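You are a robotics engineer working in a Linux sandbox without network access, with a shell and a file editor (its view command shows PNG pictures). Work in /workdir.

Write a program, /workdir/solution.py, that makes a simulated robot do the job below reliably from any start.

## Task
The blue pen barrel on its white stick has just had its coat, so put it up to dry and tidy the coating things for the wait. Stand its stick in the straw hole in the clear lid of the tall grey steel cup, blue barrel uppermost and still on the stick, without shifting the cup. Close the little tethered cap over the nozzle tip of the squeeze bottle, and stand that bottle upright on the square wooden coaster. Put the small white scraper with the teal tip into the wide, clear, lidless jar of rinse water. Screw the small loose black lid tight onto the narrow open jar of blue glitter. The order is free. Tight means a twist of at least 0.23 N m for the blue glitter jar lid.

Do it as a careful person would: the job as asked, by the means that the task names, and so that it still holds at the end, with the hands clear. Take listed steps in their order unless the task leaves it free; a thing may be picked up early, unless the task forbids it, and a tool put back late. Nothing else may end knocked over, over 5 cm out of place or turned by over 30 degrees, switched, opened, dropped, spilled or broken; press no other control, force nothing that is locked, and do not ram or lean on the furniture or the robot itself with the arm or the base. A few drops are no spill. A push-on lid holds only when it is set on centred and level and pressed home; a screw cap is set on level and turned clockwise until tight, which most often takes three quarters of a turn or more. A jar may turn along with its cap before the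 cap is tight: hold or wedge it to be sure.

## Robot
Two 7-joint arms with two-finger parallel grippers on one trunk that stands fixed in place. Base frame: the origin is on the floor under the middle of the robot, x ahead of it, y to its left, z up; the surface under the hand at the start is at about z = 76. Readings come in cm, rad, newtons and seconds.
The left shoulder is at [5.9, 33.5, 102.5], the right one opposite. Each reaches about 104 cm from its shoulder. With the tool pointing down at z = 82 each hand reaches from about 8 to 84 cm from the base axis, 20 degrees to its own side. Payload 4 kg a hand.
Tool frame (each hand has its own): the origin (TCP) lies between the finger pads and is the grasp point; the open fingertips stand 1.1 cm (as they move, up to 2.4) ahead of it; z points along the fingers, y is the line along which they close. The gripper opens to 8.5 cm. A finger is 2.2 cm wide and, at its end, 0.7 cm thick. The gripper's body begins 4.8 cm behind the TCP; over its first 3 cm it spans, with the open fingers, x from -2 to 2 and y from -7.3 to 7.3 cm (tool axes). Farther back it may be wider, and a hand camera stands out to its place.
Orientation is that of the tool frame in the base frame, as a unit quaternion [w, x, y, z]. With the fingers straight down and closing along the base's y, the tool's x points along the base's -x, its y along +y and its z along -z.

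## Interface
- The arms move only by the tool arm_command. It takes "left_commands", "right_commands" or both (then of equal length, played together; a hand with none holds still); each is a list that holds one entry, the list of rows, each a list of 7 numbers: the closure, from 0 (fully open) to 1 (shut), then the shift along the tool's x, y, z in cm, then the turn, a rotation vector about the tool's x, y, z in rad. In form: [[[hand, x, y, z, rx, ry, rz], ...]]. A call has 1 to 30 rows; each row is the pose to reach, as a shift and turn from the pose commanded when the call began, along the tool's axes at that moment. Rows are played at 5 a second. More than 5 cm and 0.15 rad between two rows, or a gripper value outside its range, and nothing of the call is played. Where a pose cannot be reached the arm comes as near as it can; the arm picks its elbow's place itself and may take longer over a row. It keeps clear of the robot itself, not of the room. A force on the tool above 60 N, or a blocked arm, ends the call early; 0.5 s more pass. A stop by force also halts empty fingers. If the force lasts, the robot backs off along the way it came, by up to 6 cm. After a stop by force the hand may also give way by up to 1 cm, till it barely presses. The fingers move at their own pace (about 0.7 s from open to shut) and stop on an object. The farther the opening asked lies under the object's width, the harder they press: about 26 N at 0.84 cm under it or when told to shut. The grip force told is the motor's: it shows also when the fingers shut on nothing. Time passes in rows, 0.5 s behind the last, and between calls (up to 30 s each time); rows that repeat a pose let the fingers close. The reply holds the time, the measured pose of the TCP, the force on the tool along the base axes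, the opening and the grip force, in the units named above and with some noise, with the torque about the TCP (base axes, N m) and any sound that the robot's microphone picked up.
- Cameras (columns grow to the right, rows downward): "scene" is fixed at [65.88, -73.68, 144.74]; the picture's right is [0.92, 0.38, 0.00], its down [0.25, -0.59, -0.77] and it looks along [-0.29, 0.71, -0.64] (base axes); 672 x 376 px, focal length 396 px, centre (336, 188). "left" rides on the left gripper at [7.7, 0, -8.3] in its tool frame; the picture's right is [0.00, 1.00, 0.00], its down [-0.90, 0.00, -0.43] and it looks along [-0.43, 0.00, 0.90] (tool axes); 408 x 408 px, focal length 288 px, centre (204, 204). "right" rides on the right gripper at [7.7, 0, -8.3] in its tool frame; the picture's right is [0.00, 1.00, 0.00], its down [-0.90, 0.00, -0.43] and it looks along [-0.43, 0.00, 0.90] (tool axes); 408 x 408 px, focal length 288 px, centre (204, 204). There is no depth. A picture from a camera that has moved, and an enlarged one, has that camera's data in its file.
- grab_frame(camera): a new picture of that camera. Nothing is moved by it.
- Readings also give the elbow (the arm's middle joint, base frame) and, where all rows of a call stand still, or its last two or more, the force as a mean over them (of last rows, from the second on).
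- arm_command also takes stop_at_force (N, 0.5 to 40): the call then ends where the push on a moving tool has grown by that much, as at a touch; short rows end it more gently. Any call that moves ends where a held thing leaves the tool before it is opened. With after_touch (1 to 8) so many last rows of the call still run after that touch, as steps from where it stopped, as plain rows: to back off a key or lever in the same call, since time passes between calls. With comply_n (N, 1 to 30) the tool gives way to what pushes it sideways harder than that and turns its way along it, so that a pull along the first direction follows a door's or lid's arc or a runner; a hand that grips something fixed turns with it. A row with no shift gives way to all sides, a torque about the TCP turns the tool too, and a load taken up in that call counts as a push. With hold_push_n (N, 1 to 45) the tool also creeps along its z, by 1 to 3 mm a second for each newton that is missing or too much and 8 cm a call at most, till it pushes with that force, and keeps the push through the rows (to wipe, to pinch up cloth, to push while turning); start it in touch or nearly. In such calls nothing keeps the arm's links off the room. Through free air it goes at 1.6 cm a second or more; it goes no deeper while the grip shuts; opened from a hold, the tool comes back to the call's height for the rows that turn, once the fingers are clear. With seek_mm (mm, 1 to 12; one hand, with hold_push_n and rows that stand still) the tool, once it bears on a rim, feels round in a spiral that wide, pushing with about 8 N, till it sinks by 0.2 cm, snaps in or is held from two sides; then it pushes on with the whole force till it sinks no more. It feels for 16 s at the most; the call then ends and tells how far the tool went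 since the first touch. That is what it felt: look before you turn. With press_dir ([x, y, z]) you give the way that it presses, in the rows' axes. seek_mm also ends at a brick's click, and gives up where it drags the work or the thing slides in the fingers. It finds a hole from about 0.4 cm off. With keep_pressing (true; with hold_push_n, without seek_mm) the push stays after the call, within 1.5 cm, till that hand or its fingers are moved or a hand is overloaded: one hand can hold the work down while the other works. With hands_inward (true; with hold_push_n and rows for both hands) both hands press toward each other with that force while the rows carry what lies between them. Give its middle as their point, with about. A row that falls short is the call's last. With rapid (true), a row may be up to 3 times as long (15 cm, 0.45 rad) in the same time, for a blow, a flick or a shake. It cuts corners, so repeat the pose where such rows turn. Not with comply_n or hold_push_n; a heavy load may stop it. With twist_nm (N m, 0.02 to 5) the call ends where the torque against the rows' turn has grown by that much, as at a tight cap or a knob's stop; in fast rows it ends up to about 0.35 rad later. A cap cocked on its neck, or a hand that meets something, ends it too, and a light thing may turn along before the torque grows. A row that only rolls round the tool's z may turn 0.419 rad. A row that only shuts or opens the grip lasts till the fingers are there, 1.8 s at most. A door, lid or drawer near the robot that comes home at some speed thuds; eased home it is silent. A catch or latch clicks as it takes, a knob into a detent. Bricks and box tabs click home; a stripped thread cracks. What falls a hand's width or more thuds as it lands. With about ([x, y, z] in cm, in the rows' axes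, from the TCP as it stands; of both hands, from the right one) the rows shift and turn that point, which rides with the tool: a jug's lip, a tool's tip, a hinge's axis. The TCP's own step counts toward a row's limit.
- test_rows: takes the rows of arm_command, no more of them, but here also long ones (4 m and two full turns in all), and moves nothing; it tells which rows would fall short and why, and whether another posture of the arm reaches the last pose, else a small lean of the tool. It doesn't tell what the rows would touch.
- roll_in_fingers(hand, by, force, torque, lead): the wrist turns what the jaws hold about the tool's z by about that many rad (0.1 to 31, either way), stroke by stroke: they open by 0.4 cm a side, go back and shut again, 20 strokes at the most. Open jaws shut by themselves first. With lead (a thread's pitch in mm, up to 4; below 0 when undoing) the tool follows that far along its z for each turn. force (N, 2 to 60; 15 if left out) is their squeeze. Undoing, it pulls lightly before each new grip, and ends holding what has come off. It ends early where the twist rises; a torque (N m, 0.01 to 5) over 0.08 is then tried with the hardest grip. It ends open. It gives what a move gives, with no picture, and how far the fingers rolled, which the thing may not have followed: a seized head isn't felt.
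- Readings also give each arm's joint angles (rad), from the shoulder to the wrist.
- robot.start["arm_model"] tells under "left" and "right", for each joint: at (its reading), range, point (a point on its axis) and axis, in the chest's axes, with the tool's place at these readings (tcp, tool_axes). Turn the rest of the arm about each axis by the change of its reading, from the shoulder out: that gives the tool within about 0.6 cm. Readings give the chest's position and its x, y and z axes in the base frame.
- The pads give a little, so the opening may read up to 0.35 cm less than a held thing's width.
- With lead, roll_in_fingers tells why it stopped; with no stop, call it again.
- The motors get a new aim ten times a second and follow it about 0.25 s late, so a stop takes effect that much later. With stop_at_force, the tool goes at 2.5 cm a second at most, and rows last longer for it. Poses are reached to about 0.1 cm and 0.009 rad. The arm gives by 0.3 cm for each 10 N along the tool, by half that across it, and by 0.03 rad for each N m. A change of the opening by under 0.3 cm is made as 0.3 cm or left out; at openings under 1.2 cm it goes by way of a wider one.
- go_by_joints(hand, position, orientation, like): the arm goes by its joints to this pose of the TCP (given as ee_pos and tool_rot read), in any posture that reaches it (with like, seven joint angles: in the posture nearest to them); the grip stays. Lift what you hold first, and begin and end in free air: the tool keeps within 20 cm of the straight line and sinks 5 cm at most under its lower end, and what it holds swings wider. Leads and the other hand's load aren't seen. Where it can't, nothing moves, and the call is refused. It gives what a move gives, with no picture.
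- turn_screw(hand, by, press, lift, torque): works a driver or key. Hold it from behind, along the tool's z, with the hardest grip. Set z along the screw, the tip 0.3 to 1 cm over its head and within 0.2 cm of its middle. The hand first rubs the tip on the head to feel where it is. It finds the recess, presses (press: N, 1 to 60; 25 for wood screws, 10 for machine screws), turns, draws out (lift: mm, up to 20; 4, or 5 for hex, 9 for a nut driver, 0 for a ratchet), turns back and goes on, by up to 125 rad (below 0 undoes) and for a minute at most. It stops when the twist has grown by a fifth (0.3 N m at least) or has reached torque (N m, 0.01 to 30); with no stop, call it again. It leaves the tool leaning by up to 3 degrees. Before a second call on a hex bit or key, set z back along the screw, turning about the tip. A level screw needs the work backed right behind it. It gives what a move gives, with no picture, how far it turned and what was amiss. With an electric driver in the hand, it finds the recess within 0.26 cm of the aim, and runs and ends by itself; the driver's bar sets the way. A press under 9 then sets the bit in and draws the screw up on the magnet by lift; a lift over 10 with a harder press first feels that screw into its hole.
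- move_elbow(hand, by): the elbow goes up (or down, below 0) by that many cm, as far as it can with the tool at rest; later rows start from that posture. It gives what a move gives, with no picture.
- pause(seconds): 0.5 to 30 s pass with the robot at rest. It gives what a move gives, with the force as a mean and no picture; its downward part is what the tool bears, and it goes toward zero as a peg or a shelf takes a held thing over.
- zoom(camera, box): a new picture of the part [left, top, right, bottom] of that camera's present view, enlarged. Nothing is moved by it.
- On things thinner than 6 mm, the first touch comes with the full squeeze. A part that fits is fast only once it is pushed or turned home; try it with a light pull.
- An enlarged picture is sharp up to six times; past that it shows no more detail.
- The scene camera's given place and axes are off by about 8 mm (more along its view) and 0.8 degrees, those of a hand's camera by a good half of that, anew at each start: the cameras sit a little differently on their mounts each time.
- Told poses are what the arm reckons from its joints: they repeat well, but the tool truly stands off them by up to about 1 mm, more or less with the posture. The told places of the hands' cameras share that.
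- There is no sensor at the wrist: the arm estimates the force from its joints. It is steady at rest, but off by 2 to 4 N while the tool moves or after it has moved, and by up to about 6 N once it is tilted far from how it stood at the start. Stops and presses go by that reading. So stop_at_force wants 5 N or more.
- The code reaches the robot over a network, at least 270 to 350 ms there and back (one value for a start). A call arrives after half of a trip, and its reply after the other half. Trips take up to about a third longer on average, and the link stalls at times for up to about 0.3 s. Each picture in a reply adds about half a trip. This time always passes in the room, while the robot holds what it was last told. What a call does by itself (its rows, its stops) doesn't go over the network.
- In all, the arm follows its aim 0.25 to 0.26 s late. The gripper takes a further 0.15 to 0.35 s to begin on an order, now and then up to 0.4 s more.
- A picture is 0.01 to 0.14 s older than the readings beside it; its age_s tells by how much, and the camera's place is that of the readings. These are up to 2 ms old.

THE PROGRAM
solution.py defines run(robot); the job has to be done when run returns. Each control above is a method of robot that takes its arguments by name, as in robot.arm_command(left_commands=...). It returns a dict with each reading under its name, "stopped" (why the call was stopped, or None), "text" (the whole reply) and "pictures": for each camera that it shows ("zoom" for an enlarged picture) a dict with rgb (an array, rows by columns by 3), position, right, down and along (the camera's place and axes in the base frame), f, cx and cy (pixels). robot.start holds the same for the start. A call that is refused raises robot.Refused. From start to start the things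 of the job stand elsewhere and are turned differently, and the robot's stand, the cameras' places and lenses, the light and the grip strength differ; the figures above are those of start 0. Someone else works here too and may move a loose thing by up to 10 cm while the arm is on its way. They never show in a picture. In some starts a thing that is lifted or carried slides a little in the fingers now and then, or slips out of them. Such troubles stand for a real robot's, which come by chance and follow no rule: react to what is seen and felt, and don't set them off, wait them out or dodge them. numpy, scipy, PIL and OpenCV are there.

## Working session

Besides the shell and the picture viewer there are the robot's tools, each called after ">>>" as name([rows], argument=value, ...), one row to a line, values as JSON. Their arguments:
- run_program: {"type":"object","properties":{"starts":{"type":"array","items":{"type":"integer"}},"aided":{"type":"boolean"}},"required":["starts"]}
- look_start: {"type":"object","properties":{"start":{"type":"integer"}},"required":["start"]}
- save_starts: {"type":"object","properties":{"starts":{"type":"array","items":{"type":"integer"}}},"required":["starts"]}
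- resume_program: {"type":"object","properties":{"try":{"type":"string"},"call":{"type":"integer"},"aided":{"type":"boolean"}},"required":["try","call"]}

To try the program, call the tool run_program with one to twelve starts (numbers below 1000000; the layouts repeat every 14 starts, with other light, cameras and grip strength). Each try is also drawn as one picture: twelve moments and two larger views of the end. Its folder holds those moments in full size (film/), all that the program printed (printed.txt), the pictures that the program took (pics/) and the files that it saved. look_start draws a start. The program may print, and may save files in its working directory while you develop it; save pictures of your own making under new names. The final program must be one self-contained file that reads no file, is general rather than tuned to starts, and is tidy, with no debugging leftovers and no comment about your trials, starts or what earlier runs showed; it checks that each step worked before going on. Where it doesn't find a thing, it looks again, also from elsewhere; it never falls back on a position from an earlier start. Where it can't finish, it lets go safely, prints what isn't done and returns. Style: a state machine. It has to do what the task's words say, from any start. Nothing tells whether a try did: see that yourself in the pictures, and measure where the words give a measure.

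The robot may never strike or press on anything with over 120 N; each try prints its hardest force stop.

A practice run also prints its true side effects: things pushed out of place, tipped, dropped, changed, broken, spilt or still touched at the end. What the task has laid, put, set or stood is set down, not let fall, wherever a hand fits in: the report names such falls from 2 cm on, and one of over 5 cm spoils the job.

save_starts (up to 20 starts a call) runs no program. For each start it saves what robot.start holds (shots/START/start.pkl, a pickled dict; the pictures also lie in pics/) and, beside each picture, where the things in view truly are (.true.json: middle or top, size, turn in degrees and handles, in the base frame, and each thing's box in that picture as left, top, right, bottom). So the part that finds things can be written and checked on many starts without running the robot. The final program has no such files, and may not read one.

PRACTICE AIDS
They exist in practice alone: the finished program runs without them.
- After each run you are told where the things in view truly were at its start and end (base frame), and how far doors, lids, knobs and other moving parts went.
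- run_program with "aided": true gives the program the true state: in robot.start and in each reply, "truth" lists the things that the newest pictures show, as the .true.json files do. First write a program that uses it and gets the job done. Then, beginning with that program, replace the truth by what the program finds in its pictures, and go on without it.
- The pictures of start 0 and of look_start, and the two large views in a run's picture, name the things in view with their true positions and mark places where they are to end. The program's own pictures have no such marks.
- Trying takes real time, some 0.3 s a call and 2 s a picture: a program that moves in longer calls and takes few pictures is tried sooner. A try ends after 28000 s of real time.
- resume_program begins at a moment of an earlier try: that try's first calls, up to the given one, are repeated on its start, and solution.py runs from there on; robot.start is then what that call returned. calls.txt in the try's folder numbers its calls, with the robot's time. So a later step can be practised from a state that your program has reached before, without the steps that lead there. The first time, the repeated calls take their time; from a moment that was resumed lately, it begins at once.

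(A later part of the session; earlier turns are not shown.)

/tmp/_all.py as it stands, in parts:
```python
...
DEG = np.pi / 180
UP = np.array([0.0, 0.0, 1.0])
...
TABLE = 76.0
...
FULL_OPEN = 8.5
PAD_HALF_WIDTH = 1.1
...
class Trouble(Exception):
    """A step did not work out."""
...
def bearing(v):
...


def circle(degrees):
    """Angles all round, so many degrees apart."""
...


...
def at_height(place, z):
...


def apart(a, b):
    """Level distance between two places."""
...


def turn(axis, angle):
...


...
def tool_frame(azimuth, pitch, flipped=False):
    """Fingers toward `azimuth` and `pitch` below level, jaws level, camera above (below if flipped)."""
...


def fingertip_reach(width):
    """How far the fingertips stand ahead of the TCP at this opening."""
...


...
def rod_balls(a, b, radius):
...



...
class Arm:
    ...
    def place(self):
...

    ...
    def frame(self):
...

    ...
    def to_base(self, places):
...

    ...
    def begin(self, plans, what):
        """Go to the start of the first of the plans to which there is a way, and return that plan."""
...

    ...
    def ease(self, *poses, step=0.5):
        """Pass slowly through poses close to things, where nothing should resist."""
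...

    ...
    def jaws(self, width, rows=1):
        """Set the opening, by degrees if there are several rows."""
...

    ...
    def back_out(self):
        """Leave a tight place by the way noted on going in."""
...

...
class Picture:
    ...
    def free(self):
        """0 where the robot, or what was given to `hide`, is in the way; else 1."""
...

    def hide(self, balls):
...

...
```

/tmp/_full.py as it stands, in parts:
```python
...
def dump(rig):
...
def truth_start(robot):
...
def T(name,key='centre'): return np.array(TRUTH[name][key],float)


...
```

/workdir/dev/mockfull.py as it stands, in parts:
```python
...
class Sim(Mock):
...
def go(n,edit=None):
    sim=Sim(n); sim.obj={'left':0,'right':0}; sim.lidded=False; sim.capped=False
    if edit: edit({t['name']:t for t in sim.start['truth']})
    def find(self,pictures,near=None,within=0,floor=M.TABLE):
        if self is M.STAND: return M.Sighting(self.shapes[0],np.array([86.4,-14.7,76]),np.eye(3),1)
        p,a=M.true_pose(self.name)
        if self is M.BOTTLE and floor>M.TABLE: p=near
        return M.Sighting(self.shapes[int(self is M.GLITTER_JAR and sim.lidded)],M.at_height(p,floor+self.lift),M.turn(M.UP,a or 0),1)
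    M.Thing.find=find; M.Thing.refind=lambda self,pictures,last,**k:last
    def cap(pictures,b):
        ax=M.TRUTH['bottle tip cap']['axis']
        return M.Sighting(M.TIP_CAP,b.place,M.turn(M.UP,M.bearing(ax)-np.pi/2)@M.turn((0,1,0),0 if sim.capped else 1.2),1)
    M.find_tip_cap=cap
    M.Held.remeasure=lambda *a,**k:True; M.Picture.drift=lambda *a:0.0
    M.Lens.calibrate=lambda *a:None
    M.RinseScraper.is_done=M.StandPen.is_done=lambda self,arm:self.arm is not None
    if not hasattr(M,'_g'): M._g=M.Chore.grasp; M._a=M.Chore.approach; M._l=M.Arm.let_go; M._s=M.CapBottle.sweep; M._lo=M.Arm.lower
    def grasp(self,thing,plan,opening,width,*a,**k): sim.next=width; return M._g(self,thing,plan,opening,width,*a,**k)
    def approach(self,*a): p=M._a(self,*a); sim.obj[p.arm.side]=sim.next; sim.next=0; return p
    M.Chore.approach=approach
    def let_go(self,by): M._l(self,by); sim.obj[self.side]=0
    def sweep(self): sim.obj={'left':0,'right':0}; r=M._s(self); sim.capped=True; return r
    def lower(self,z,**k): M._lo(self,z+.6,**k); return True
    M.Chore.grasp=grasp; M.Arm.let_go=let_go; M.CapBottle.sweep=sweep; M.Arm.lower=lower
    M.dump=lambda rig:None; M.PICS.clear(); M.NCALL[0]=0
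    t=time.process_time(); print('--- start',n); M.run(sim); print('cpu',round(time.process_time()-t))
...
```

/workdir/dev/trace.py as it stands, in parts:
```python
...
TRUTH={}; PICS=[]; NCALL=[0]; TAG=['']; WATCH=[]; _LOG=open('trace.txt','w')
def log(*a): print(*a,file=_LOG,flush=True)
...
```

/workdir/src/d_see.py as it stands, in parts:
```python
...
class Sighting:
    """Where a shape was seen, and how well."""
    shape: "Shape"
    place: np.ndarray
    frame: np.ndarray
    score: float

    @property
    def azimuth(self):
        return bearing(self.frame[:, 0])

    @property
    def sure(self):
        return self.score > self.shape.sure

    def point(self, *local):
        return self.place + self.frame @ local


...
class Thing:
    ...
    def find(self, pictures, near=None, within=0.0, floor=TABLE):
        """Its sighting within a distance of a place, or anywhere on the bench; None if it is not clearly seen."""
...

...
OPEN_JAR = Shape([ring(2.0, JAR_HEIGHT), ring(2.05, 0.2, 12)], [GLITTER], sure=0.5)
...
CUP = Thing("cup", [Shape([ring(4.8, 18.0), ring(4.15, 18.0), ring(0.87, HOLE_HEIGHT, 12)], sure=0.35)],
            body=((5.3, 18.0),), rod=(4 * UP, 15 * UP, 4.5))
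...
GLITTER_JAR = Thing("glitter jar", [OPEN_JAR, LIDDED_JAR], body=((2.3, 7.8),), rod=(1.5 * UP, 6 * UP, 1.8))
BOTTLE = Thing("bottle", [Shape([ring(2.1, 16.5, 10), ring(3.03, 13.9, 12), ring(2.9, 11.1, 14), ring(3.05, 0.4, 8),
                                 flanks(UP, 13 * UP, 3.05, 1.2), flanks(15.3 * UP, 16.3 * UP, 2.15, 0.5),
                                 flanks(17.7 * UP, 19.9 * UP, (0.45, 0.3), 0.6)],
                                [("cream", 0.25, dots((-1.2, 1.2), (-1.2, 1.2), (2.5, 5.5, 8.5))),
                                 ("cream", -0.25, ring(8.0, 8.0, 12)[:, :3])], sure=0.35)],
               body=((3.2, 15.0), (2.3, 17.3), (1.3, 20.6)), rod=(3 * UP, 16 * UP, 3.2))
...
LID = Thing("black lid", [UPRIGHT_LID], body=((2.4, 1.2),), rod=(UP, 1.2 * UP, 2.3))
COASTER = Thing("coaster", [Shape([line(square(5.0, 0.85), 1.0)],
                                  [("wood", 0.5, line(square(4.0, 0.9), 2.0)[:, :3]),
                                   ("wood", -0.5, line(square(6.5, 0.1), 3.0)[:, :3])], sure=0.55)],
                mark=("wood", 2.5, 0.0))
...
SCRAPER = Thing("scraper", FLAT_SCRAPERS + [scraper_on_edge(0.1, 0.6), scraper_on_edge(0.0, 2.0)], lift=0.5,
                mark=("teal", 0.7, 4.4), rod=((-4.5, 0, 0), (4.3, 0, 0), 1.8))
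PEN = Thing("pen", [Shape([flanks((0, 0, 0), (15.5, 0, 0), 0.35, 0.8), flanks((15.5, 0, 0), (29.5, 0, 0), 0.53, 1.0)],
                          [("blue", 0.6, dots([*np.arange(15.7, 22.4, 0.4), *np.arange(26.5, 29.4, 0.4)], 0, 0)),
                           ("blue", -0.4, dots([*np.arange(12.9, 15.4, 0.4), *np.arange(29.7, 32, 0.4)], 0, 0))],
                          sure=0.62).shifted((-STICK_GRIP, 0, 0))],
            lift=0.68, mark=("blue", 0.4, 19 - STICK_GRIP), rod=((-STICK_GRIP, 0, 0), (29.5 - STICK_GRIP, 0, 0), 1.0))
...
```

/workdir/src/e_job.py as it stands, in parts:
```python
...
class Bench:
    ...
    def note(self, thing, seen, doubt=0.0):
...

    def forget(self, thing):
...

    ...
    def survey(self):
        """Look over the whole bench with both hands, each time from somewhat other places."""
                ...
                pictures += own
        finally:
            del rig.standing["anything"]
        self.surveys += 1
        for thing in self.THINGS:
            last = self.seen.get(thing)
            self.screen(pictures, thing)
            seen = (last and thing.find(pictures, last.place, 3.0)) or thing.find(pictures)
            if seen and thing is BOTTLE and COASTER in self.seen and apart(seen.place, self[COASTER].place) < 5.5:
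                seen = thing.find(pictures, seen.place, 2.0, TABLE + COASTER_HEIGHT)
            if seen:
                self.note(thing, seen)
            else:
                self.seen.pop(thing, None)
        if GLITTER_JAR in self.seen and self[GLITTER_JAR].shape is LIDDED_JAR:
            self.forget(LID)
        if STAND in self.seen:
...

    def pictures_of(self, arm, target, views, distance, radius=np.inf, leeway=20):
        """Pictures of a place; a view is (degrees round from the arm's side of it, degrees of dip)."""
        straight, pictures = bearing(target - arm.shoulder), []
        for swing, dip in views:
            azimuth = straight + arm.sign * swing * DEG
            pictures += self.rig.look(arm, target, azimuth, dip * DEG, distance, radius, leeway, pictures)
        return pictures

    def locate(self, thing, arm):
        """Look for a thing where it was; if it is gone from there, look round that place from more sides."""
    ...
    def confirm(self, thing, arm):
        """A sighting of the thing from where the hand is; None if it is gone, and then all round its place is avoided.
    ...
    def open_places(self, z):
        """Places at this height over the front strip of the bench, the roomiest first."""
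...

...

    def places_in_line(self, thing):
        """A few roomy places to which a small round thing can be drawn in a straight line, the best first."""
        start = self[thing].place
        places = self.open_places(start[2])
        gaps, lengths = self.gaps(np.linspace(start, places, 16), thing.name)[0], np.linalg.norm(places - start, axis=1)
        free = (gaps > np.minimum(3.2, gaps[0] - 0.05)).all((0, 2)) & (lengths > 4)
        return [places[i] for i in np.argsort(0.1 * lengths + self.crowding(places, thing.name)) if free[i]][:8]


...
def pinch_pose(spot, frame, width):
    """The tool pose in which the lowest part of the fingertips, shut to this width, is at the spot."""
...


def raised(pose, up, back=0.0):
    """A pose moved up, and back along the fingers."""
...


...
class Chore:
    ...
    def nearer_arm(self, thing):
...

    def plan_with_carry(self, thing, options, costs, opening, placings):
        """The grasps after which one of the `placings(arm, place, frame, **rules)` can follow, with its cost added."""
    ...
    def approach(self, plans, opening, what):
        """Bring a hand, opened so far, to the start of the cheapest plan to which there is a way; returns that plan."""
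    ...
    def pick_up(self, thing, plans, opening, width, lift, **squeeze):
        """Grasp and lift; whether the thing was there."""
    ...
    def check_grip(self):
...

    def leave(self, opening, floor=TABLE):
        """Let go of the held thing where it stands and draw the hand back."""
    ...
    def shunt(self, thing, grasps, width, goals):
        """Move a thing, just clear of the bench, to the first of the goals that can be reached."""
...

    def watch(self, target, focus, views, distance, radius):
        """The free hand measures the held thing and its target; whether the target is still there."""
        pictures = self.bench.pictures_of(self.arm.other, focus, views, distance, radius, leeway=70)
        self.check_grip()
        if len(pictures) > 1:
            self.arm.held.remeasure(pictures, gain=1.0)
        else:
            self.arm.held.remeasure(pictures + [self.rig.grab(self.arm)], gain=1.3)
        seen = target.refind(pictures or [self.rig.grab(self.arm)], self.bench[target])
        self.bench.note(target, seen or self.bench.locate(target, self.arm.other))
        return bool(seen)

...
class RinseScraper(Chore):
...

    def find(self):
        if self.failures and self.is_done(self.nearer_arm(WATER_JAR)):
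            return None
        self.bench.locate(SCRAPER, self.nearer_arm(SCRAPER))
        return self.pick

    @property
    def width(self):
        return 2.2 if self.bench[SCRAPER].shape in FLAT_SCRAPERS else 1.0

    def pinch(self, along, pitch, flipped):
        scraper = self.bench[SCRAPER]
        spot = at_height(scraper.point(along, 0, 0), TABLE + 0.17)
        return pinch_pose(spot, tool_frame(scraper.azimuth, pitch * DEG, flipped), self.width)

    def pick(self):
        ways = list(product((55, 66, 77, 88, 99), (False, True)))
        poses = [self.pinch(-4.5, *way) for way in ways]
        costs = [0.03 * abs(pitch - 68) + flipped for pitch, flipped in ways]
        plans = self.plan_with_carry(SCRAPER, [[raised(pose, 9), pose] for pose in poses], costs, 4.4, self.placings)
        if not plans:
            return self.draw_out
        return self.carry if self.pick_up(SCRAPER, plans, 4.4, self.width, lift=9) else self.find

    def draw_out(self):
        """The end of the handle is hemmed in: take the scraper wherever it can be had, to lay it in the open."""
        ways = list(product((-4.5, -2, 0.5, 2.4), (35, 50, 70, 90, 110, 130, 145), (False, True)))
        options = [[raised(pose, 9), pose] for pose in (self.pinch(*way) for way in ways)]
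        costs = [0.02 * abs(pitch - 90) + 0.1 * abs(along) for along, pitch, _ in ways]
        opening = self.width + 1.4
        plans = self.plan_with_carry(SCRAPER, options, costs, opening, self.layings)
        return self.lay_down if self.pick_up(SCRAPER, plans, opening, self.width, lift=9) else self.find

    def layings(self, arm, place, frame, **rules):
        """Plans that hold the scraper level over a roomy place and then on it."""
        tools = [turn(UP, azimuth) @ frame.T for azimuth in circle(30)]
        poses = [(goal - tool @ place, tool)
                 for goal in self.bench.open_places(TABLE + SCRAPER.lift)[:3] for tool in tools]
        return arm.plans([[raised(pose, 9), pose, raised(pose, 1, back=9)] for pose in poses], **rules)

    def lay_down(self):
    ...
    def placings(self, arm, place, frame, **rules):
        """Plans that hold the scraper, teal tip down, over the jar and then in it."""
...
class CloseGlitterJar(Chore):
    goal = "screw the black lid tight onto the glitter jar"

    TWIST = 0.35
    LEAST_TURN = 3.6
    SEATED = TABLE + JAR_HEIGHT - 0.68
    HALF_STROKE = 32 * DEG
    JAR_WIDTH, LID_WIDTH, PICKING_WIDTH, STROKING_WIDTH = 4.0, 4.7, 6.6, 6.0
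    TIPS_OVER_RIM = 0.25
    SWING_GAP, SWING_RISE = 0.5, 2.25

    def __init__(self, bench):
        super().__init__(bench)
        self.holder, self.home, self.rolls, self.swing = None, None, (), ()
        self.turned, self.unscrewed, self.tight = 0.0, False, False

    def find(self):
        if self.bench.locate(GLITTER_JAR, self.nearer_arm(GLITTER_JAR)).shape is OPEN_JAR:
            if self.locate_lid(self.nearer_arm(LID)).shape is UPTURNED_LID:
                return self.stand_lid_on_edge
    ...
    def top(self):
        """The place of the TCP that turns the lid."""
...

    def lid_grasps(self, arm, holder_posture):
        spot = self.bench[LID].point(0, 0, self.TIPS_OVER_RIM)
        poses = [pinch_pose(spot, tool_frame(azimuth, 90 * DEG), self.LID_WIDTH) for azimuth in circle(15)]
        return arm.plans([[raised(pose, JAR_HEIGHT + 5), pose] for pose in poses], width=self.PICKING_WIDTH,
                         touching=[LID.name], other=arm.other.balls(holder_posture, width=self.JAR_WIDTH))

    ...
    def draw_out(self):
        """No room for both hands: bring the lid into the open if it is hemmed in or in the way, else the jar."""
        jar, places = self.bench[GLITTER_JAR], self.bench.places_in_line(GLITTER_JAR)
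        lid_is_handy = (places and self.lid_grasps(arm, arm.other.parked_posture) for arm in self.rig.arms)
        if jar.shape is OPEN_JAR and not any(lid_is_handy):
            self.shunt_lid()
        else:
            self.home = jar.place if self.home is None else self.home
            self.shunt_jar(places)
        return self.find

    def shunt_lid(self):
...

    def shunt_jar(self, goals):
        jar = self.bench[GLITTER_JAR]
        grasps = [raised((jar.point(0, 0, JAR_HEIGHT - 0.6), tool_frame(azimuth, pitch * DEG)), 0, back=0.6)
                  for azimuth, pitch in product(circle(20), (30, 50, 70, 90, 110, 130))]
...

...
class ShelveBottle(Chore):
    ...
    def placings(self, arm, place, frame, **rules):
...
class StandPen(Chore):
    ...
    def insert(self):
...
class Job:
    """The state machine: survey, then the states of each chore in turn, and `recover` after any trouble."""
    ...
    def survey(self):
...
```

```bash
cd /workdir; cp /tmp/src_v029/d_see.py src/d_see.py; cp /tmp/src_v029/e_job.py src/e_job.py; python3 - <<'E'
p='src/e_job.py'; s=open(p).read()
s=s.replace('''            if seen and thing is BOTTLE and COASTER''','''            if not seen and thing in (LID, SCRAPER, PEN):
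                seen = thing.find(self.screened(pictures))
            if seen and thing is BOTTLE and COASTER''')
s=s.replace('''    def pictures_of(self, arm''','''    def screened(self, pictures):
        """The pictures without the parts in which the cup or the bottle may hide a flat thing."""
        for picture, tall in product(pictures, self.seen.keys() & {CUP, BOTTLE}):
            radius, height = tall.body[0]
            picture.hide(rod_balls(self[tall].place, self[tall].point(0, 0, height - 2), radius))
        return pictures

    def pictures_of(self, arm''')
old=s[s.index('            spot = self.bench[LID].point(0, 0, self.TIPS_OVER_RIM)\n            grasps'):s.index('        else:\n            self.home = jar.place')]
s=s.replace(old,'            self.shunt_lid(self.bench.places_in_line(LID))\n')
s=s.replace('''    def shunt_jar(self, goals):
''','''    def shunt_lid(self, goals):
        spot = self.bench[LID].point(0, 0, self.TIPS_OVER_RIM)
        grasps = [pinch_pose(spot, tool_frame(azimuth, pitch * DEG), self.LID_WIDTH)
                  for azimuth, pitch in product(circle(20), (50, 70))]
        self.shunt(LID, grasps, self.LID_WIDTH, goals)

    def shunt_jar(self, goals):
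''')
s=s.replace('''    def places_in_line(self, thing):
        """A few roomy''','''    def places_in_line(self, thing, count=8):
        """Roomy''').replace("if free[i]][:8]","if free[i]][:count]")
a=s.index('    def find(self):\n        if self.bench.locate(GLITTER_JAR'); b=s.index('    @property\n    def top(self):')
s=s[:a]+'''    def find(self):
        if self.bench.locate(GLITTER_JAR, self.nearer_arm(GLITTER_JAR)).shape is OPEN_JAR and not self.tight:
            return self.find_lid
        return self.return_jar if self.tight else self.hold

    def find_lid(self):
        self.locate_lid(self.nearer_arm(LID))
        return self.hold if self.failures_when_upright == self.failures else self.feel_lid

    def locate_lid(self, arm):
        """Black on black, the lid is faint from afar; from near, or else enlarged, it has to show clearly."""
        seen = self.bench.locate(LID, arm)
        if seen.score < self.CLEAR_LID:
            seen = LID.find(self.bench.pictures_of(arm, seen.place, [(0, 60)], 32, 5, leeway=90), seen.place, 0.9)
        if not seen or seen.score < self.CLEAR_LID:
            self.bench.forget(LID)
            raise Trouble("what looked like the lid is something else")
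        self.bench.note(LID, seen)

    def feel_lid(self):
        """After a mishap the lid may lie open side up; then the shut fingertips sink into it."""
        spot = self.bench[LID].point(0, 0, 0.55)
        poses = [pinch_pose(spot, tool_frame(azimuth, 90 * DEG), 0.0) for azimuth in circle(15)]
        plans = self.rig.plans([[raised(pose, 9), pose] for pose in poses], 0.0, 4, width=0.0, touching=[LID.name])
        if not plans:
            return self.give_lid_room
        above, inside = self.approach(plans, FULL_OPEN / 2, LID.name).poses
        arm = self.arm
        if not self.bench.confirm(LID, arm):
            return self.find_lid
        arm.way_out = [above]
        arm.jaws(0.0)
        arm.ease(raised(inside, 1.2))
        upright = arm.lower(inside[0][2], step=0.1)
        arm.back_out()
        arm.jaws(FULL_OPEN)
        if upright:
            self.failures_when_upright = self.failures
        return self.hold if upright else self.stand_lid_on_edge

    def swings(self, place, azimuth):
        """Two swings that each turn the lid by a quarter, just clear of the bench, about one corner of the pads."""
        middle = at_height(place, TABLE + self.LID_WIDTH / 2 + self.SWING_GAP)
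        frames = [tool_frame(azimuth, pitch * DEG) for pitch in range(44, 135, 15)]
        corners = [(side * (PAD_HALF_WIDTH - 0.25), 0, fingertip_reach(self.LID_WIDTH) - 0.25) for side in (-1, 1)]
        return [[(middle - frame @ corner, frame) for frame in frames] for corner in corners]

    def tipping_grasps(self, place):
        """The grasps of a lid at this place that leave room for both swings."""
        options = [[raised(up[0], 2, back=6), raised(up[0], -self.SWING_RISE), *up, raised(over[-1], -self.SWING_RISE),
                    raised(over[-1], -1, back=9)] for up, over in map(partial(self.swings, place), circle(15))]
        plans = self.rig.plans(options, 0.0, 4, margin=1.0, width=self.PICKING_WIDTH, touching=[LID.name])
        return [replace(plan, poses=plan.poses[:2]) for plan in plans]

    def give_lid_room(self):
        places = self.bench.places_in_line(LID, count=30)
        self.shunt_lid(list(islice(filter(self.tipping_grasps, places), 4)) or places[:8])
        return self.find_lid

    def stand_lid_on_edge(self):
        """Tip the lid up and leave it standing between the opened fingers."""
        plans = self.tipping_grasps(self.bench[LID].place)
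        if not plans:
            return self.give_lid_room
        if not self.pick_up(LID, plans, self.PICKING_WIDTH, self.LID_WIDTH, self.SWING_RISE):
            return self.find_lid
        arm = self.arm
        first_swing, self.second_swing = self.swings(arm.to_base(arm.held.place), bearing(arm.frame[:, 2]))
        arm.ease(*first_swing)
        self.check_grip()
        arm.lower(arm.place[2] - self.SWING_GAP - 0.1, step=0.1)
        arm.jaws(self.LID_WIDTH + 1.0, rows=6)
        return self.lay_lid_over

    def lay_lid_over(self):
        arm, swing = self.arm, self.second_swing
        arm.ease(*swing[::-1], raised(swing[0], -self.SWING_GAP))
        arm.jaws(0.0, rows=8)
        self.check_grip()
        arm.ease(*swing)
        self.check_grip()
        arm.lower(arm.place[2] - self.SWING_RISE - 0.1)
        arm.held.place *= (-1, 1, 1)
        self.leave(self.PICKING_WIDTH)
        return self.find_lid

'''+s[b:]
s=s.replace('''    TIPS_OVER_RIM = 0.25
''','''    TIPS_OVER_RIM = 0.25
    SWING_GAP, SWING_RISE = 0.5, 2.25
    CLEAR_LID = 0.42
''')
s=s.replace('''        self.turned, self.unscrewed, self.tight = 0.0, False, False
''','''        self.turned, self.unscrewed, self.tight = 0.0, False, False
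        self.failures_when_upright, self.second_swing = 0, []
''')
open(p,'w').write(s)
E
awk 'length>120{print FILENAME": "FNR}' src/*.py; tail -c +1400 dev/mockfull.py; cat dev/mockrand.py
```

```text
 self is M.BOTTLE and floor>M.TABLE: p=near
        return M.Sighting(self.shapes[int(self is M.GLITTER_JAR and sim.lidded)],M.at_height(p,floor+self.lift),M.turn(M.UP,a or 0),1)
    M.Thing.find=find; M.Thing.refind=lambda self,pictures,last,**k:last
    def cap(pictures,b):
        ax=M.TRUTH['bottle tip cap']['axis']
        return M.Sighting(M.TIP_CAP,b.place,M.turn(M.UP,M.bearing(ax)-np.pi/2)@M.turn((0,1,0),0 if sim.capped else 1.2),1)
    M.find_tip_cap=cap
    M.Held.remeasure=lambda *a,**k:True; M.Picture.drift=lambda *a:0.0
    M.Lens.calibrate=lambda *a:None
    M.RinseScraper.is_done=M.StandPen.is_done=lambda self,arm:self.arm is not None
    if not hasattr(M,'_g'): M._g=M.Chore.grasp; M._a=M.Chore.approach; M._l=M.Arm.let_go; M._s=M.CapBottle.sweep; M._lo=M.Arm.lower
    def grasp(self,thing,plan,opening,width,*a,**k): sim.next=width; return M._g(self,thing,plan,opening,width,*a,**k)
    def approach(self,*a): p=M._a(self,*a); sim.obj[p.arm.side]=sim.next; sim.next=0; return p
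    M.Chore.approach=approach
    def let_go(self,by): M._l(self,by); sim.obj[self.side]=0
    def sweep(self): sim.obj={'left':0,'right':0}; r=M._s(self); sim.capped=True; return r
    def lower(self,z,**k): M._lo(self,z+.6,**k); return True
    M.Chore.grasp=grasp; M.Arm.let_go=let_go; M.CapBottle.sweep=sweep; M.Arm.lower=lower
    M.dump=lambda rig:None; M.PICS.clear(); M.NCALL[0]=0
    t=time.process_time(); print('--- start',n); M.run(sim); print('cpu',round(time.process_time()-t))
if __name__=='__main__':
    for n in sys.argv[1:]: go(int(n))
"""Random layouts on the mock: mockrand.py first last"""
import sys,io,contextlib,os
sys.path.insert(0,'/workdir/dev')
import mockfull as F, numpy as np
def layout(k):
    rng=np.random.default_rng(k); out={}
    def edit(T):
        sh=np.array(T['clear cup lid']['centre'][:2])-(43,-9.6)
        T['blue glitter jar lid']['centre']=[44+sh[0],20+sh[1],76.6]
        placed=[((43,-10),5.3),((44,20),2.4),((86.4,-14.7),8.5),((62,-23),2),((68,-18),2)]
        for name,box,r in (('squeeze bottle',(56,75,-11,15),3.2),('wooden coaster',(58,72,-6,15),7),('rinse water jar',(23,45,3,50),3.7),('blue glitter jar',(24,46,-16,33),2.2),('silicone scraper',(24,47,-16,20),5.2)):
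            for _ in range(999):
                p=rng.uniform(box[::2],box[1::2])
                if all(np.linalg.norm(p-q)>r+s+1 for q,s in placed): break
            placed.append((p,r)); T[name]['centre']=[*np.round(p+sh,1),T[name]['centre'][2]]; out[name.split()[-2][:5]]=tuple(np.round(p+sh).astype(int).tolist())
        T['silicone scraper']['yaw']=out['yaw']=int(rng.uniform(-180,180)); a=rng.uniform(0,6.28); T['bottle tip cap']['axis']=[np.cos(a),np.sin(a),0]; out['sh']=sh.round().tolist()
    return edit,out
if __name__=='__main__':
  for k in (range(int(sys.argv[1]),int(sys.argv[2])) if len(sys.argv)==3 else [int(a) for a in sys.argv[1].split(',')]):
    edit,out=layout(k); s=io.StringIO(); F.M._LOG=open(f'/tmp/rand{k}.txt','w')
    with contextlib.redirect_stdout(s): F.go(k%14,edit)
    bad=[l[:30]+'..'+l.split('): ')[-1][:50] for l in s.getvalue().split('\n') if l.startswith(('Trouble','NOT'))]
    tr=open(f'/tmp/rand{k}.txt').read(); d=(tr.count('Scraper.draw_out'),tr.count('Jar.draw_out'))
    print(k,'ok' if not bad else (out,len(bad),sorted(set(bad))),d if any(d) else '',flush=True,end='\n' if bad else '; ')
```

```bash
cd /workdir; cat > dev/mocklid.py <<'E'
"""Upturned lid at random places on the mock."""
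import sys,io,contextlib
sys.path.insert(0,'/workdir/dev')
import mockfull as F, numpy as np
M=F.M; C=M.CloseGlitterJar; S={}
_init=M.Job.__init__
def init(self,robot): _init(self,robot); self.chores=[self.chores[1]]; self.chore=self.chores[0]; self.chore.failures=3; S['down']=True
M.Job.__init__=init
_feel,_lay=C.feel_lid,C.lay_lid_over
def feel_lid(self):
    n=_feel(self)
    if n==self.hold and S['down']: self.failures_when_upright=0; return self.stand_lid_on_edge
    return n
def lay_lid_over(self): n=_lay(self); S['down']=False; return n
C.feel_lid,C.lay_lid_over=feel_lid,lay_lid_over
for k in (range(int(sys.argv[1]),int(sys.argv[2])) if len(sys.argv)==3 else map(int,sys.argv[1].split(','))):
    rng=np.random.default_rng(k); out={}
    def edit(T):
        c=lambda n:np.array(T[n]['centre'][:2]); sh=c('clear cup lid')-(43,-9.6)
        for _ in range(999):
            p=np.array([44,20])+sh; p=p+rng.uniform(0,1)*(c('blue glitter jar')-p)+rng.normal(size=2)*6
            if p[0]>21 and all(np.linalg.norm(p-c(n))>r+2.5 for n,r in(('clear cup lid',3.6),('squeeze bottle',3.2),('wooden coaster',6),('rinse water jar',3.7),('blue glitter jar',2.1))): break
        T['blue glitter jar lid']['centre']=[*p.round(1),76.6]; out.update(lid=p.round(),jar=c('blue glitter jar').round(),water=c('rinse water jar').round(),cup=c('clear cup lid').round())
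    s=io.StringIO(); M._LOG=open(f'/tmp/rand{k}.txt','w')
    with contextlib.redirect_stdout(s): F.go(k%14,edit)
    bad=[l[:30]+'..'+l.split('): ')[-1][:50] for l in s.getvalue().split('\n') if l.startswith(('Trouble','NOT'))]
    tr=open(f'/tmp/rand{k}.txt').read(); d=(tr.count('give_lid_room'),tr.count('Jar.draw_out'))
    print(k,'ok' if not bad else (out,len(bad),sorted(set(bad))),d if any(d) else '',flush=True,end='\n' if bad else '; ')
E
(timeout 560 python3 dev/mocklid.py 0 21 > /tmp/m1.txt 2>&1 &  timeout 560 python3 dev/mocklid.py 21 42 > /tmp/m2.txt 2>&1; wait); sed 's/array//g' /tmp/m1.txt /tmp/m2.txt | cut -c1-420
```

```text
Traceback (most recent call last):
  File "/workdir/dev/mocklid.py", line 25, in <module>
    with contextlib.redirect_stdout(s): F.go(k%14,edit)
                                        ~~~~^^^^^^^^^^^
  File "/workdir/dev/mockfull.py", line 49, in go
    t=time.process_time(); print('--- start',n); M.run(sim); print('cpu',round(time.process_time()-t))
                                                 ~~~~~^^^^^
  File "/tmp/_full.py", line 2118, in run
    try: job.run()
         ~~~~~~~^^
  File "/tmp/_full.py", line 1963, in run
    state = state() or self.chore_done
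            ~~~~~^^
  File "/workdir/dev/mocklid.py", line 11, in feel_lid
    n=_feel(self)
  File "/tmp/_full.py", line 2094, in g
    try: return f(self,*a,**k)
                ~^^^^^^^^^^^^^
  File "/tmp/_full.py", line 1491, in feel_lid
    above, inside = self.approach(plans, FULL_OPEN / 2, LID.name).poses
                    ~~~~~~~~~~~~~^^^^^^^^^^^^^^^^^^^^^^^^^^^^^^^^
  File "/workdir/dev/mockfull.py", line 42, in approach
    def approach(self,*a): p=M._a(self,*a); sim.obj[p.arm.side]=sim.next; sim.next=0; return p
                                                                ^^^^^^^^
AttributeError: 'Sim' object has no attribute 'next'
Traceback (most recent call last):
  File "/workdir/dev/mocklid.py", line 25, in <module>
    with contextlib.redirect_stdout(s): F.go(k%14,edit)
                                        ~~~~^^^^^^^^^^^
  File "/workdir/dev/mockfull.py", line 49, in go
    t=time.process_time(); print('--- start',n); M.run(sim); print('cpu',round(time.process_time()-t))
                                                 ~~~~~^^^^^
  File "/tmp/_full.py", line 2118, in run
    try: job.run()
         ~~~~~~~^^
  File "/tmp/_full.py", line 1963, in run
    state = state() or self.chore_done
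            ~~~~~^^
  File "/workdir/dev/mocklid.py", line 11, in feel_lid
    n=_feel(self)
  File "/tmp/_full.py", line 2094, in g
    try: return f(self,*a,**k)
                ~^^^^^^^^^^^^^
  File "/tmp/_full.py", line 1491, in feel_lid
    above, inside = self.approach(plans, FULL_OPEN / 2, LID.name).poses
                    ~~~~~~~~~~~~~^^^^^^^^^^^^^^^^^^^^^^^^^^^^^^^^
  File "/workdir/dev/mockfull.py", line 42, in approach
    def approach(self,*a): p=M._a(self,*a); sim.obj[p.arm.side]=sim.next; sim.next=0; return p
                                                                ^^^^^^^^
AttributeError: 'Sim' object has no attribute 'next'
```

```bash
cd /workdir; python3 - <<'E'
p='src/e_job.py'; s=open(p).read()
s=s.replace('''0.0, 4, width=0.0, touching=[LID.name])''','''0.0, 4, width=self.PICKING_WIDTH,
                               touching=[LID.name])''')
s=s.replace("self.approach(plans, FULL_OPEN / 2, LID.name)","self.approach(plans, self.PICKING_WIDTH, LID.name)")
s=s.replace('''        arm.jaws(FULL_OPEN)
        if upright:''','''        arm.jaws(self.PICKING_WIDTH)
        if upright:''')
open(p,'w').write(s)
E
sed -i 's/sim.lidded=False; sim.capped=False/sim.lidded=False; sim.capped=False; sim.next=0/' dev/mockfull.py
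(timeout 560 python3 dev/mocklid.py 0 21 > /tmp/m1.txt 2>&1 &  timeout 560 python3 dev/mocklid.py 21 42 > /tmp/m2.txt 2>&1; wait); sed 's/array//g' /tmp/m1.txt /tmp/m2.txt | cut -c1-420 | tail -20
```

```text
0 ({'lid': ([39., 20.]), 'jar': ([38., 15.]), 'water': ([30., 31.]), 'cup': ([ 43., -10.])}, 3, ['NOT DONE: screw the black lid ..NOT DONE: screw the black lid tight onto the glitt', "Trouble in 'find_lid' (screw t..no headway in state 'find_lid'"]) (10, 0)
1 ok (1, 2); 2 ok (1, 1); 3 ok (1, 1); 4 ok (1, 1); 5 ok (1, 1); 6 ok (1, 1); 7 ok (1, 1); 8 ok (1, 1); 9 ({'lid': ([ 36., -11.]), 'jar': ([33., -4.]), 'water': ([35., 45.]), 'cup': ([ 43., -10.])}, 3, ['NOT DONE: screw the black lid ..NOT DONE: screw the black lid tight onto the glitt', "Trouble in 'give_lid_room' (sc..no way to reach the black lid"]) (2, 0)
10 ok (1, 1); 11 ok (1, 1); 12 ok (1, 1); 13 ok (1, 1); 14 ok (1, 1); 15 ok (1, 1); 16 ok (1, 1); 17 ok (0, 1); 18 ok (0, 1); 19 ok (1, 1); 20 ({'lid': ([53., 26.]), 'jar': ([38., 12.]), 'water': ([31., 31.]), 'cup': ([ 48., -10.])}, 3, ['NOT DONE: screw the black lid ..NOT DONE: screw the black lid tight onto the glitt', "Trouble in 'give_lid_room' (sc..no way to reach the black lid"]) (2, 0)
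21 ok (1, 1); 22 ({'lid': ([34.,  5.]), 'jar': ([36.,  0.]), 'water': ([34., 46.]), 'cup': ([ 43., -10.])}, 3, ['NOT DONE: screw the black lid ..NOT DONE: screw the black lid tight onto the glitt', "Trouble in 'give_lid_room' (sc..no way to reach the black lid"]) (2, 0)
23 ok (1, 1); 24 ok (1, 1); 25 ok (1, 1); 26 ok (1, 1); 27 ok (1, 1); 28 ({'lid': ([46., 25.]), 'jar': ([38., 15.]), 'water': ([30., 31.]), 'cup': ([ 43., -10.])}, 3, ['NOT DONE: screw the black lid ..NOT DONE: screw the black lid tight onto the glitt', "Trouble in 'find_lid' (screw t..no headway in state 'find_lid'"]) (10, 0)
29 ok (1, 1); 30 ok (1, 1); 31 ok (1, 1); 32 ok (1, 1); 33 ok (0, 1); 34 ({'lid': ([41., 35.]), 'jar': ([38., 12.]), 'water': ([31., 31.]), 'cup': ([ 48., -10.])}, 3, ['NOT DONE: screw the black lid ..NOT DONE: screw the black lid tight onto the glitt', "Trouble in 'find_lid' (screw t..no headway in state 'find_lid'"]) (10, 0)
35 ok (1, 1); 36 ok (1, 1); 37 ok (1, 1); 38 ok (0, 1); 39 ok (1, 1); 40 ok (1, 1); 41 ok (0, 1); 
```

```bash
cd /workdir; sed -n '/^class RinseScraper/,/    def placings/p' src/e_job.py
```

```text
class RinseScraper(Chore):
    goal = "put the scraper into the jar of rinse water"

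    def find(self):
        if self.failures and self.is_done(self.nearer_arm(WATER_JAR)):
            return None
        self.bench.locate(SCRAPER, self.nearer_arm(SCRAPER))
        return self.pick

    @property
    def width(self):
        return 2.2 if self.bench[SCRAPER].shape in FLAT_SCRAPERS else 1.0

    def pinch(self, along, pitch, flipped):
        scraper = self.bench[SCRAPER]
        spot = at_height(scraper.point(along, 0, 0), TABLE + 0.17)
        return pinch_pose(spot, tool_frame(scraper.azimuth, pitch * DEG, flipped), self.width)

    def pick(self):
        ways = list(product((55, 66, 77, 88, 99), (False, True)))
        poses = [self.pinch(-4.5, *way) for way in ways]
        costs = [0.03 * abs(pitch - 68) + flipped for pitch, flipped in ways]
        plans = self.plan_with_carry(SCRAPER, [[raised(pose, 9), pose] for pose in poses], costs, 4.4, self.placings)
        if not plans:
            return self.draw_out
        return self.carry if self.pick_up(SCRAPER, plans, 4.4, self.width, lift=9) else self.find

    def draw_out(self):
        """The end of the handle is hemmed in: take the scraper wherever it can be had, to lay it in the open."""
        ways = list(product((-4.5, -2, 0.5, 2.4), (35, 50, 70, 90, 110, 130, 145), (False, True)))
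        options = [[raised(pose, 9), pose] for pose in (self.pinch(*way) for way in ways)]
        costs = [0.02 * abs(pitch - 90) + 0.1 * abs(along) for along, pitch, _ in ways]
        opening = self.width + 1.4
        plans = self.plan_with_carry(SCRAPER, options, costs, opening, self.layings)
        return self.lay_down if self.pick_up(SCRAPER, plans, opening, self.width, lift=9) else self.find

    def layings(self, arm, place, frame, **rules):
        """Plans that hold the scraper level over a roomy place and then on it."""
        tools = [turn(UP, azimuth) @ frame.T for azimuth in circle(30)]
        poses = [(goal - tool @ place, tool)
                 for goal in self.bench.open_places(TABLE + SCRAPER.lift)[:3] for tool in tools]
        return arm.plans([[raised(pose, 9), pose, raised(pose, 1, back=9)] for pose in poses], **rules)

    def lay_down(self):
        arm = self.arm
        over, pose, _ = arm.begin(self.layings(arm, arm.held.place, arm.held.frame), "lay the scraper down").poses
        self.check_grip()
        arm.way_out = [over]
        arm.ease(raised(pose, 1.5))
        arm.lower(pose[0][2])
        self.leave(4.4)
        return self.find

    def placings(self, arm, place, frame, **rules):
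```

```bash
cd /workdir; python3 - <<'E'
p='src/e_job.py'; s=open(p).read()
s=s.replace('''    def places_in_line(self, thing, count=8):
        """Roomy''','''    def places_in_line(self, thing):
        """A few roomy''').replace("if free[i]][:count]","if free[i]][:8]")
a=s.index('        plans = self.plan_with_carry(SCRAPER, options, costs, opening, self.layings)'); b=s.index('    def placings(self, arm, place, frame, **rules):')
s=s[:a]+'''        self.relocate(SCRAPER, options, costs, opening, self.width, self.bench.open_places(TABLE + SCRAPER.lift)[:3])
        return self.find

'''+s[b:]
s=s.replace('''    def watch(self, target, focus''','''    def relocate(self, thing, options, costs, opening, width, goals):
        """Take a flat thing by one of the options, carry it over all else and lay it down at one of the goals."""
        def layings(arm, place, frame, **rules):
            tools = [turn(UP, azimuth) @ frame.T for azimuth in circle(30)]
            poses = [(goal - tool @ place, tool) for goal, tool in product(goals, tools)]
            return arm.plans([[raised(pose, 9), pose, raised(pose, 1, back=9)] for pose in poses], **rules)

        plans = self.plan_with_carry(thing, options, costs, opening, layings) if len(goals) else []
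        if self.pick_up(thing, plans, opening, width, lift=9):
            arm = self.arm
            over, down, _ = arm.begin(layings(arm, arm.held.place, arm.held.frame), f"lay the {thing.name} down").poses
            self.check_grip()
            arm.way_out = [over]
            arm.ease(raised(down, 1.5))
            arm.lower(down[0][2])
            self.leave(opening)

    def watch(self, target, focus''')
a=s.index('    def give_lid_room(self):'); b=s.index('    def stand_lid_on_edge(self):')
s=s[:a]+'''    def give_lid_room(self):
        goals = list(islice(filter(self.tipping_grasps, self.bench.open_places(TABLE)), 4))
        options = [[raised(pose, 9), pose] for pose in self.lid_pinches(20, (40, 55, 70, 90))]
        self.relocate(LID, options, 0.0, self.STROKING_WIDTH, self.LID_WIDTH, goals)
        return self.find_lid

'''+s[b:]
a=s.index('    def shunt_lid(self, goals):'); b=s.index('    def shunt_jar(self, goals):')
s=s[:a]+s[b:]
s=s.replace("self.shunt_lid(self.bench.places_in_line(LID))","self.shunt(LID, self.lid_pinches(20, (50, 70)), self.LID_WIDTH, self.bench.places_in_line(LID))")
s=s.replace('''    def lid_grasps(self, arm, holder_posture):
        spot = self.bench[LID].point(0, 0, self.TIPS_OVER_RIM)
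        poses = [pinch_pose(spot, tool_frame(azimuth, 90 * DEG), self.LID_WIDTH) for azimuth in circle(15)]
''','''    def lid_pinches(self, spacing, pitches):
        """Poses that pinch the lid from all round; the arguments are in degrees."""
        spot = self.bench[LID].point(0, 0, self.TIPS_OVER_RIM)
        return [pinch_pose(spot, tool_frame(azimuth, pitch * DEG), self.LID_WIDTH)
                for azimuth, pitch in product(circle(spacing), pitches)]

    def lid_grasps(self, arm, holder_posture):
        poses = self.lid_pinches(15, (90,))
''')
open(p,'w').write(s)
E
awk 'length>120{print FILENAME": "FNR}' src/*.py
(timeout 570 python3 dev/mocklid.py 0 21 > /tmp/m1.txt 2>&1 &  timeout 570 python3 dev/mocklid.py 21 42 > /tmp/m2.txt 2>&1; wait); sed 's/array//g' /tmp/m1.txt /tmp/m2.txt | cut -c1-420 | tail -20
```

```text
0 ok (1, 1); 1 ok (1, 1); 2 ok (1, 1); 3 ok (1, 1); 4 ok (1, 1); 5 ok (1, 1); 6 ok (1, 1); 7 ok (1, 1); 8 ok (1, 1); 9 ({'lid': ([ 36., -11.]), 'jar': ([33., -4.]), 'water': ([35., 45.]), 'cup': ([ 43., -10.])}, 3, ['NOT DONE: screw the black lid ..NOT DONE: screw the black lid tight onto the glitt', "Trouble in 'give_lid_room' (sc..no way to reach the black lid"]) (2, 0)
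10 ok (1, 1); 11 ok (1, 1); 12 ok (1, 1); 13 ok (1, 1); 14 ok (1, 1); 15 ok (1, 1); 16 ok (1, 1); 17 ok (0, 1); 18 ok (0, 1); 19 ok (1, 1); 20 ok (1, 1); 
21 ok (1, 1); 22 ok (1, 1); 23 ok (1, 1); 24 ok (1, 1); 25 ok (1, 1); 26 ok (1, 1); 27 ok (1, 1); 28 ok (1, 1); 29 ok (1, 1); 30 ok (1, 1); 31 ok (1, 1); 32 ({'lid': ([46., 17.]), 'jar': ([31.,  1.]), 'water': ([42., 37.]), 'cup': ([ 43., -10.])}, 3, ['NOT DONE: screw the black lid ..NOT DONE: screw the black lid tight onto the glitt', "Trouble in 'stand_lid_on_edge'..no way to reach the black lid"]) (2, 0)
33 ok (0, 1); 34 ok (1, 1); 35 ok (1, 1); 36 ok (1, 1); 37 ok (1, 1); 38 ok (0, 1); 39 ok (1, 1); 40 ok (1, 1); 41 ok (0, 1); 
```

```bash
cd /workdir; grep -n -E "^== Close|TROUB" /tmp/rand32.txt | head -12; grep -B12 -m1 TROUB /tmp/rand32.txt | cut -c1-150
```

```text
33:== CloseGlitterJar.find cpu=211
38:== CloseGlitterJar.find_lid cpu=212
41:== CloseGlitterJar.feel_lid cpu=212
50:== CloseGlitterJar.stand_lid_on_edge cpu=212
51:== CloseGlitterJar.give_lid_room cpu=212
66:== CloseGlitterJar.find_lid cpu=214
73:== CloseGlitterJar.feel_lid cpu=215
85:== CloseGlitterJar.stand_lid_on_edge cpu=215
90:!! TROUBLE no way to reach the black lid
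116:== CloseGlitterJar.find cpu=218
121:== CloseGlitterJar.find_lid cpu=218
124:== CloseGlitterJar.feel_lid cpu=218
[60 t=113.4] go_ l p=[ 30.   -27.    87.94] F=[0. 0. 0.] T=[0. 0. 0.] w=6.6 gf=0.0 dq=0.00  
[61] grab_frame left #17
[62 t=114.6] arm l p=[ 30.   -27.    87.94] F=[0. 0. 0.] T=[0. 0. 0.] w=0.0 gf=0.0  
[63 t=118.8] arm l p=[ 30.   -27.    80.14] F=[0. 0. 0.] T=[0. 0. 0.] w=0.0 gf=0.0 {'stop_at_force': 12} 
[64 t=121.2] arm l p=[ 30.   -27.    79.54] F=[0. 0. 0.] T=[0. 0. 0.] w=0.0 gf=0.0 {'stop_at_force': 5.5} 
[65 t=124.0] arm l p=[ 30.   -27.    87.94] F=[0. 0. 0.] T=[0. 0. 0.] w=0.0 gf=0.0  
[66 t=125.2] arm l p=[ 30.   -27.    87.94] F=[0. 0. 0.] T=[0. 0. 0.] w=6.6 gf=0.0  
== CloseGlitterJar.stand_lid_on_edge cpu=215
[67 t=127.8] go_ l p=[ 44.    -6.47 107.92] F=[0. 0. 0.] T=[0. 0. 0.] w=6.6 gf=0.0 dq=0.00  
[68 t=129.8] go_ l p=[ 47.42  26.89 113.  ] F=[0. 0. 0.] T=[0. 0. 0.] w=6.6 gf=0.0 dq=0.00  
[69 t=131.9] go_ l p=[ 30.  50. 112.] F=[0. 0. 0.] T=[0. 0. 0.] w=6.6 gf=0.0 dq=0.00  
[70 t=133.1] arm r p=[ 30. -50. 112.] F=[0. 0. 0.] T=[0. 0. 0.] w=6.6 gf=0.0  
!! TROUBLE no way to reach the black lid
```

```bash
cd /workdir; sed -i 's/raised(up\[0\], 2, back=6)/raised(up[0], 8, back=2)/' src/e_job.py
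(timeout 570 python3 dev/mocklid.py 32,4,18,42,43,44,45,46,47,48,49,50,51,52,53 > /tmp/m1.txt 2>&1 &  timeout 570 python3 dev/mocklid.py 54 70 > /tmp/m2.txt 2>&1; wait); sed 's/array//g' /tmp/m1.txt /tmp/m2.txt | cut -c1-420 | tail -20
cat > dev/flip.py <<'E'

# ---- dev: turn the lid over, put it somewhere, then let the job close the jar
SPOTS=[(1.6,7.5),(13,12),(-7,40),(7,7),(-5,-9),(-17,22),(9,22),(-7,12)]
def run(robot):
    truth_start(robot)
    job=Job(robot); c=job.chores[1]; b=job.bench
    k=int(robot.start['pictures']['left']['rgb'].sum())%len(SPOTS)
    try:
        job.survey(); c.locate_lid(c.nearer_arm(LID))
        for _ in range(4):
            n=c.stand_lid_on_edge()
            if n==c.give_lid_room: n()
            if n==c.lay_lid_over: n(); break
            c.locate_lid(c.nearer_arm(LID))
        goals=[b[CUP].place+[*SPOTS[(k+i)%len(SPOTS)],0] for i in range(len(SPOTS))]
        goals=[g for g in goals if all(apart(g,b[t].place)>r for t,r in((SCRAPER,8),(COASTER,9),(GLITTER_JAR,6)))]
        for g in goals:
            try: c.relocate(LID,[[raised(p,9),p] for p in c.lid_pinches(20,(50,70))],0.0,6.0,4.7,[g]); break
            except Trouble as e:
                if c.arm.held: raise
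        print('lid put at',b[LID].place,'tilt',TRUTH['blue glitter jar lid'].get('tilt')); b.forget(LID); log('######')
        job.chores=[c]; job.chore=c; c.failures=1; job.run()
    except Trouble as e: print('TROUBLE',e)
    except Exception: log(traceback.format_exc()); raise
    finally: dump(job.rig)
E
```

```text
32 ok (1, 1); 4 ok (1, 1); 18 ok (0, 1); 42 ok (1, 1); 43 ok (1, 1); 44 ok (1, 1); 45 ok (0, 1); 46 ok (1, 1); 47 ({'lid': ([ 34., -11.]), 'jar': ([30., -6.]), 'water': ([28., 42.]), 'cup': ([ 43., -10.])}, 3, ['NOT DONE: screw the black lid ..NOT DONE: screw the black lid tight onto the glitt', "Trouble in 'give_lid_room' (sc..no way to reach the black lid"]) (2, 0)
48 ok (1, 1); 49 ok (1, 1); 50 ok (1, 1); 51 ok (1, 1); 52 ok (1, 1); 53 ok (0, 1); 
54 ok (0, 1); 55 ok (0, 1); 56 ok (1, 1); 57 ok (1, 2); 58 ok (1, 1); 59 ok (1, 1); 60 ok (1, 1); 61 ok (1, 1); 62 ok (1, 1); 63 ok (1, 1); 64 ok (1, 1); 65 ok (1, 1); 66 ok (1, 1); 67 ok (1, 1); 68 ok (1, 1); 69 ok (1, 1); 
```

```bash
cd /workdir; cat src/*.py dev/trace.py dev/full.py dev/flip.py > solution.py; python3 -c "import solution"; rm -f trace.txt
```

```text
(no output)
```

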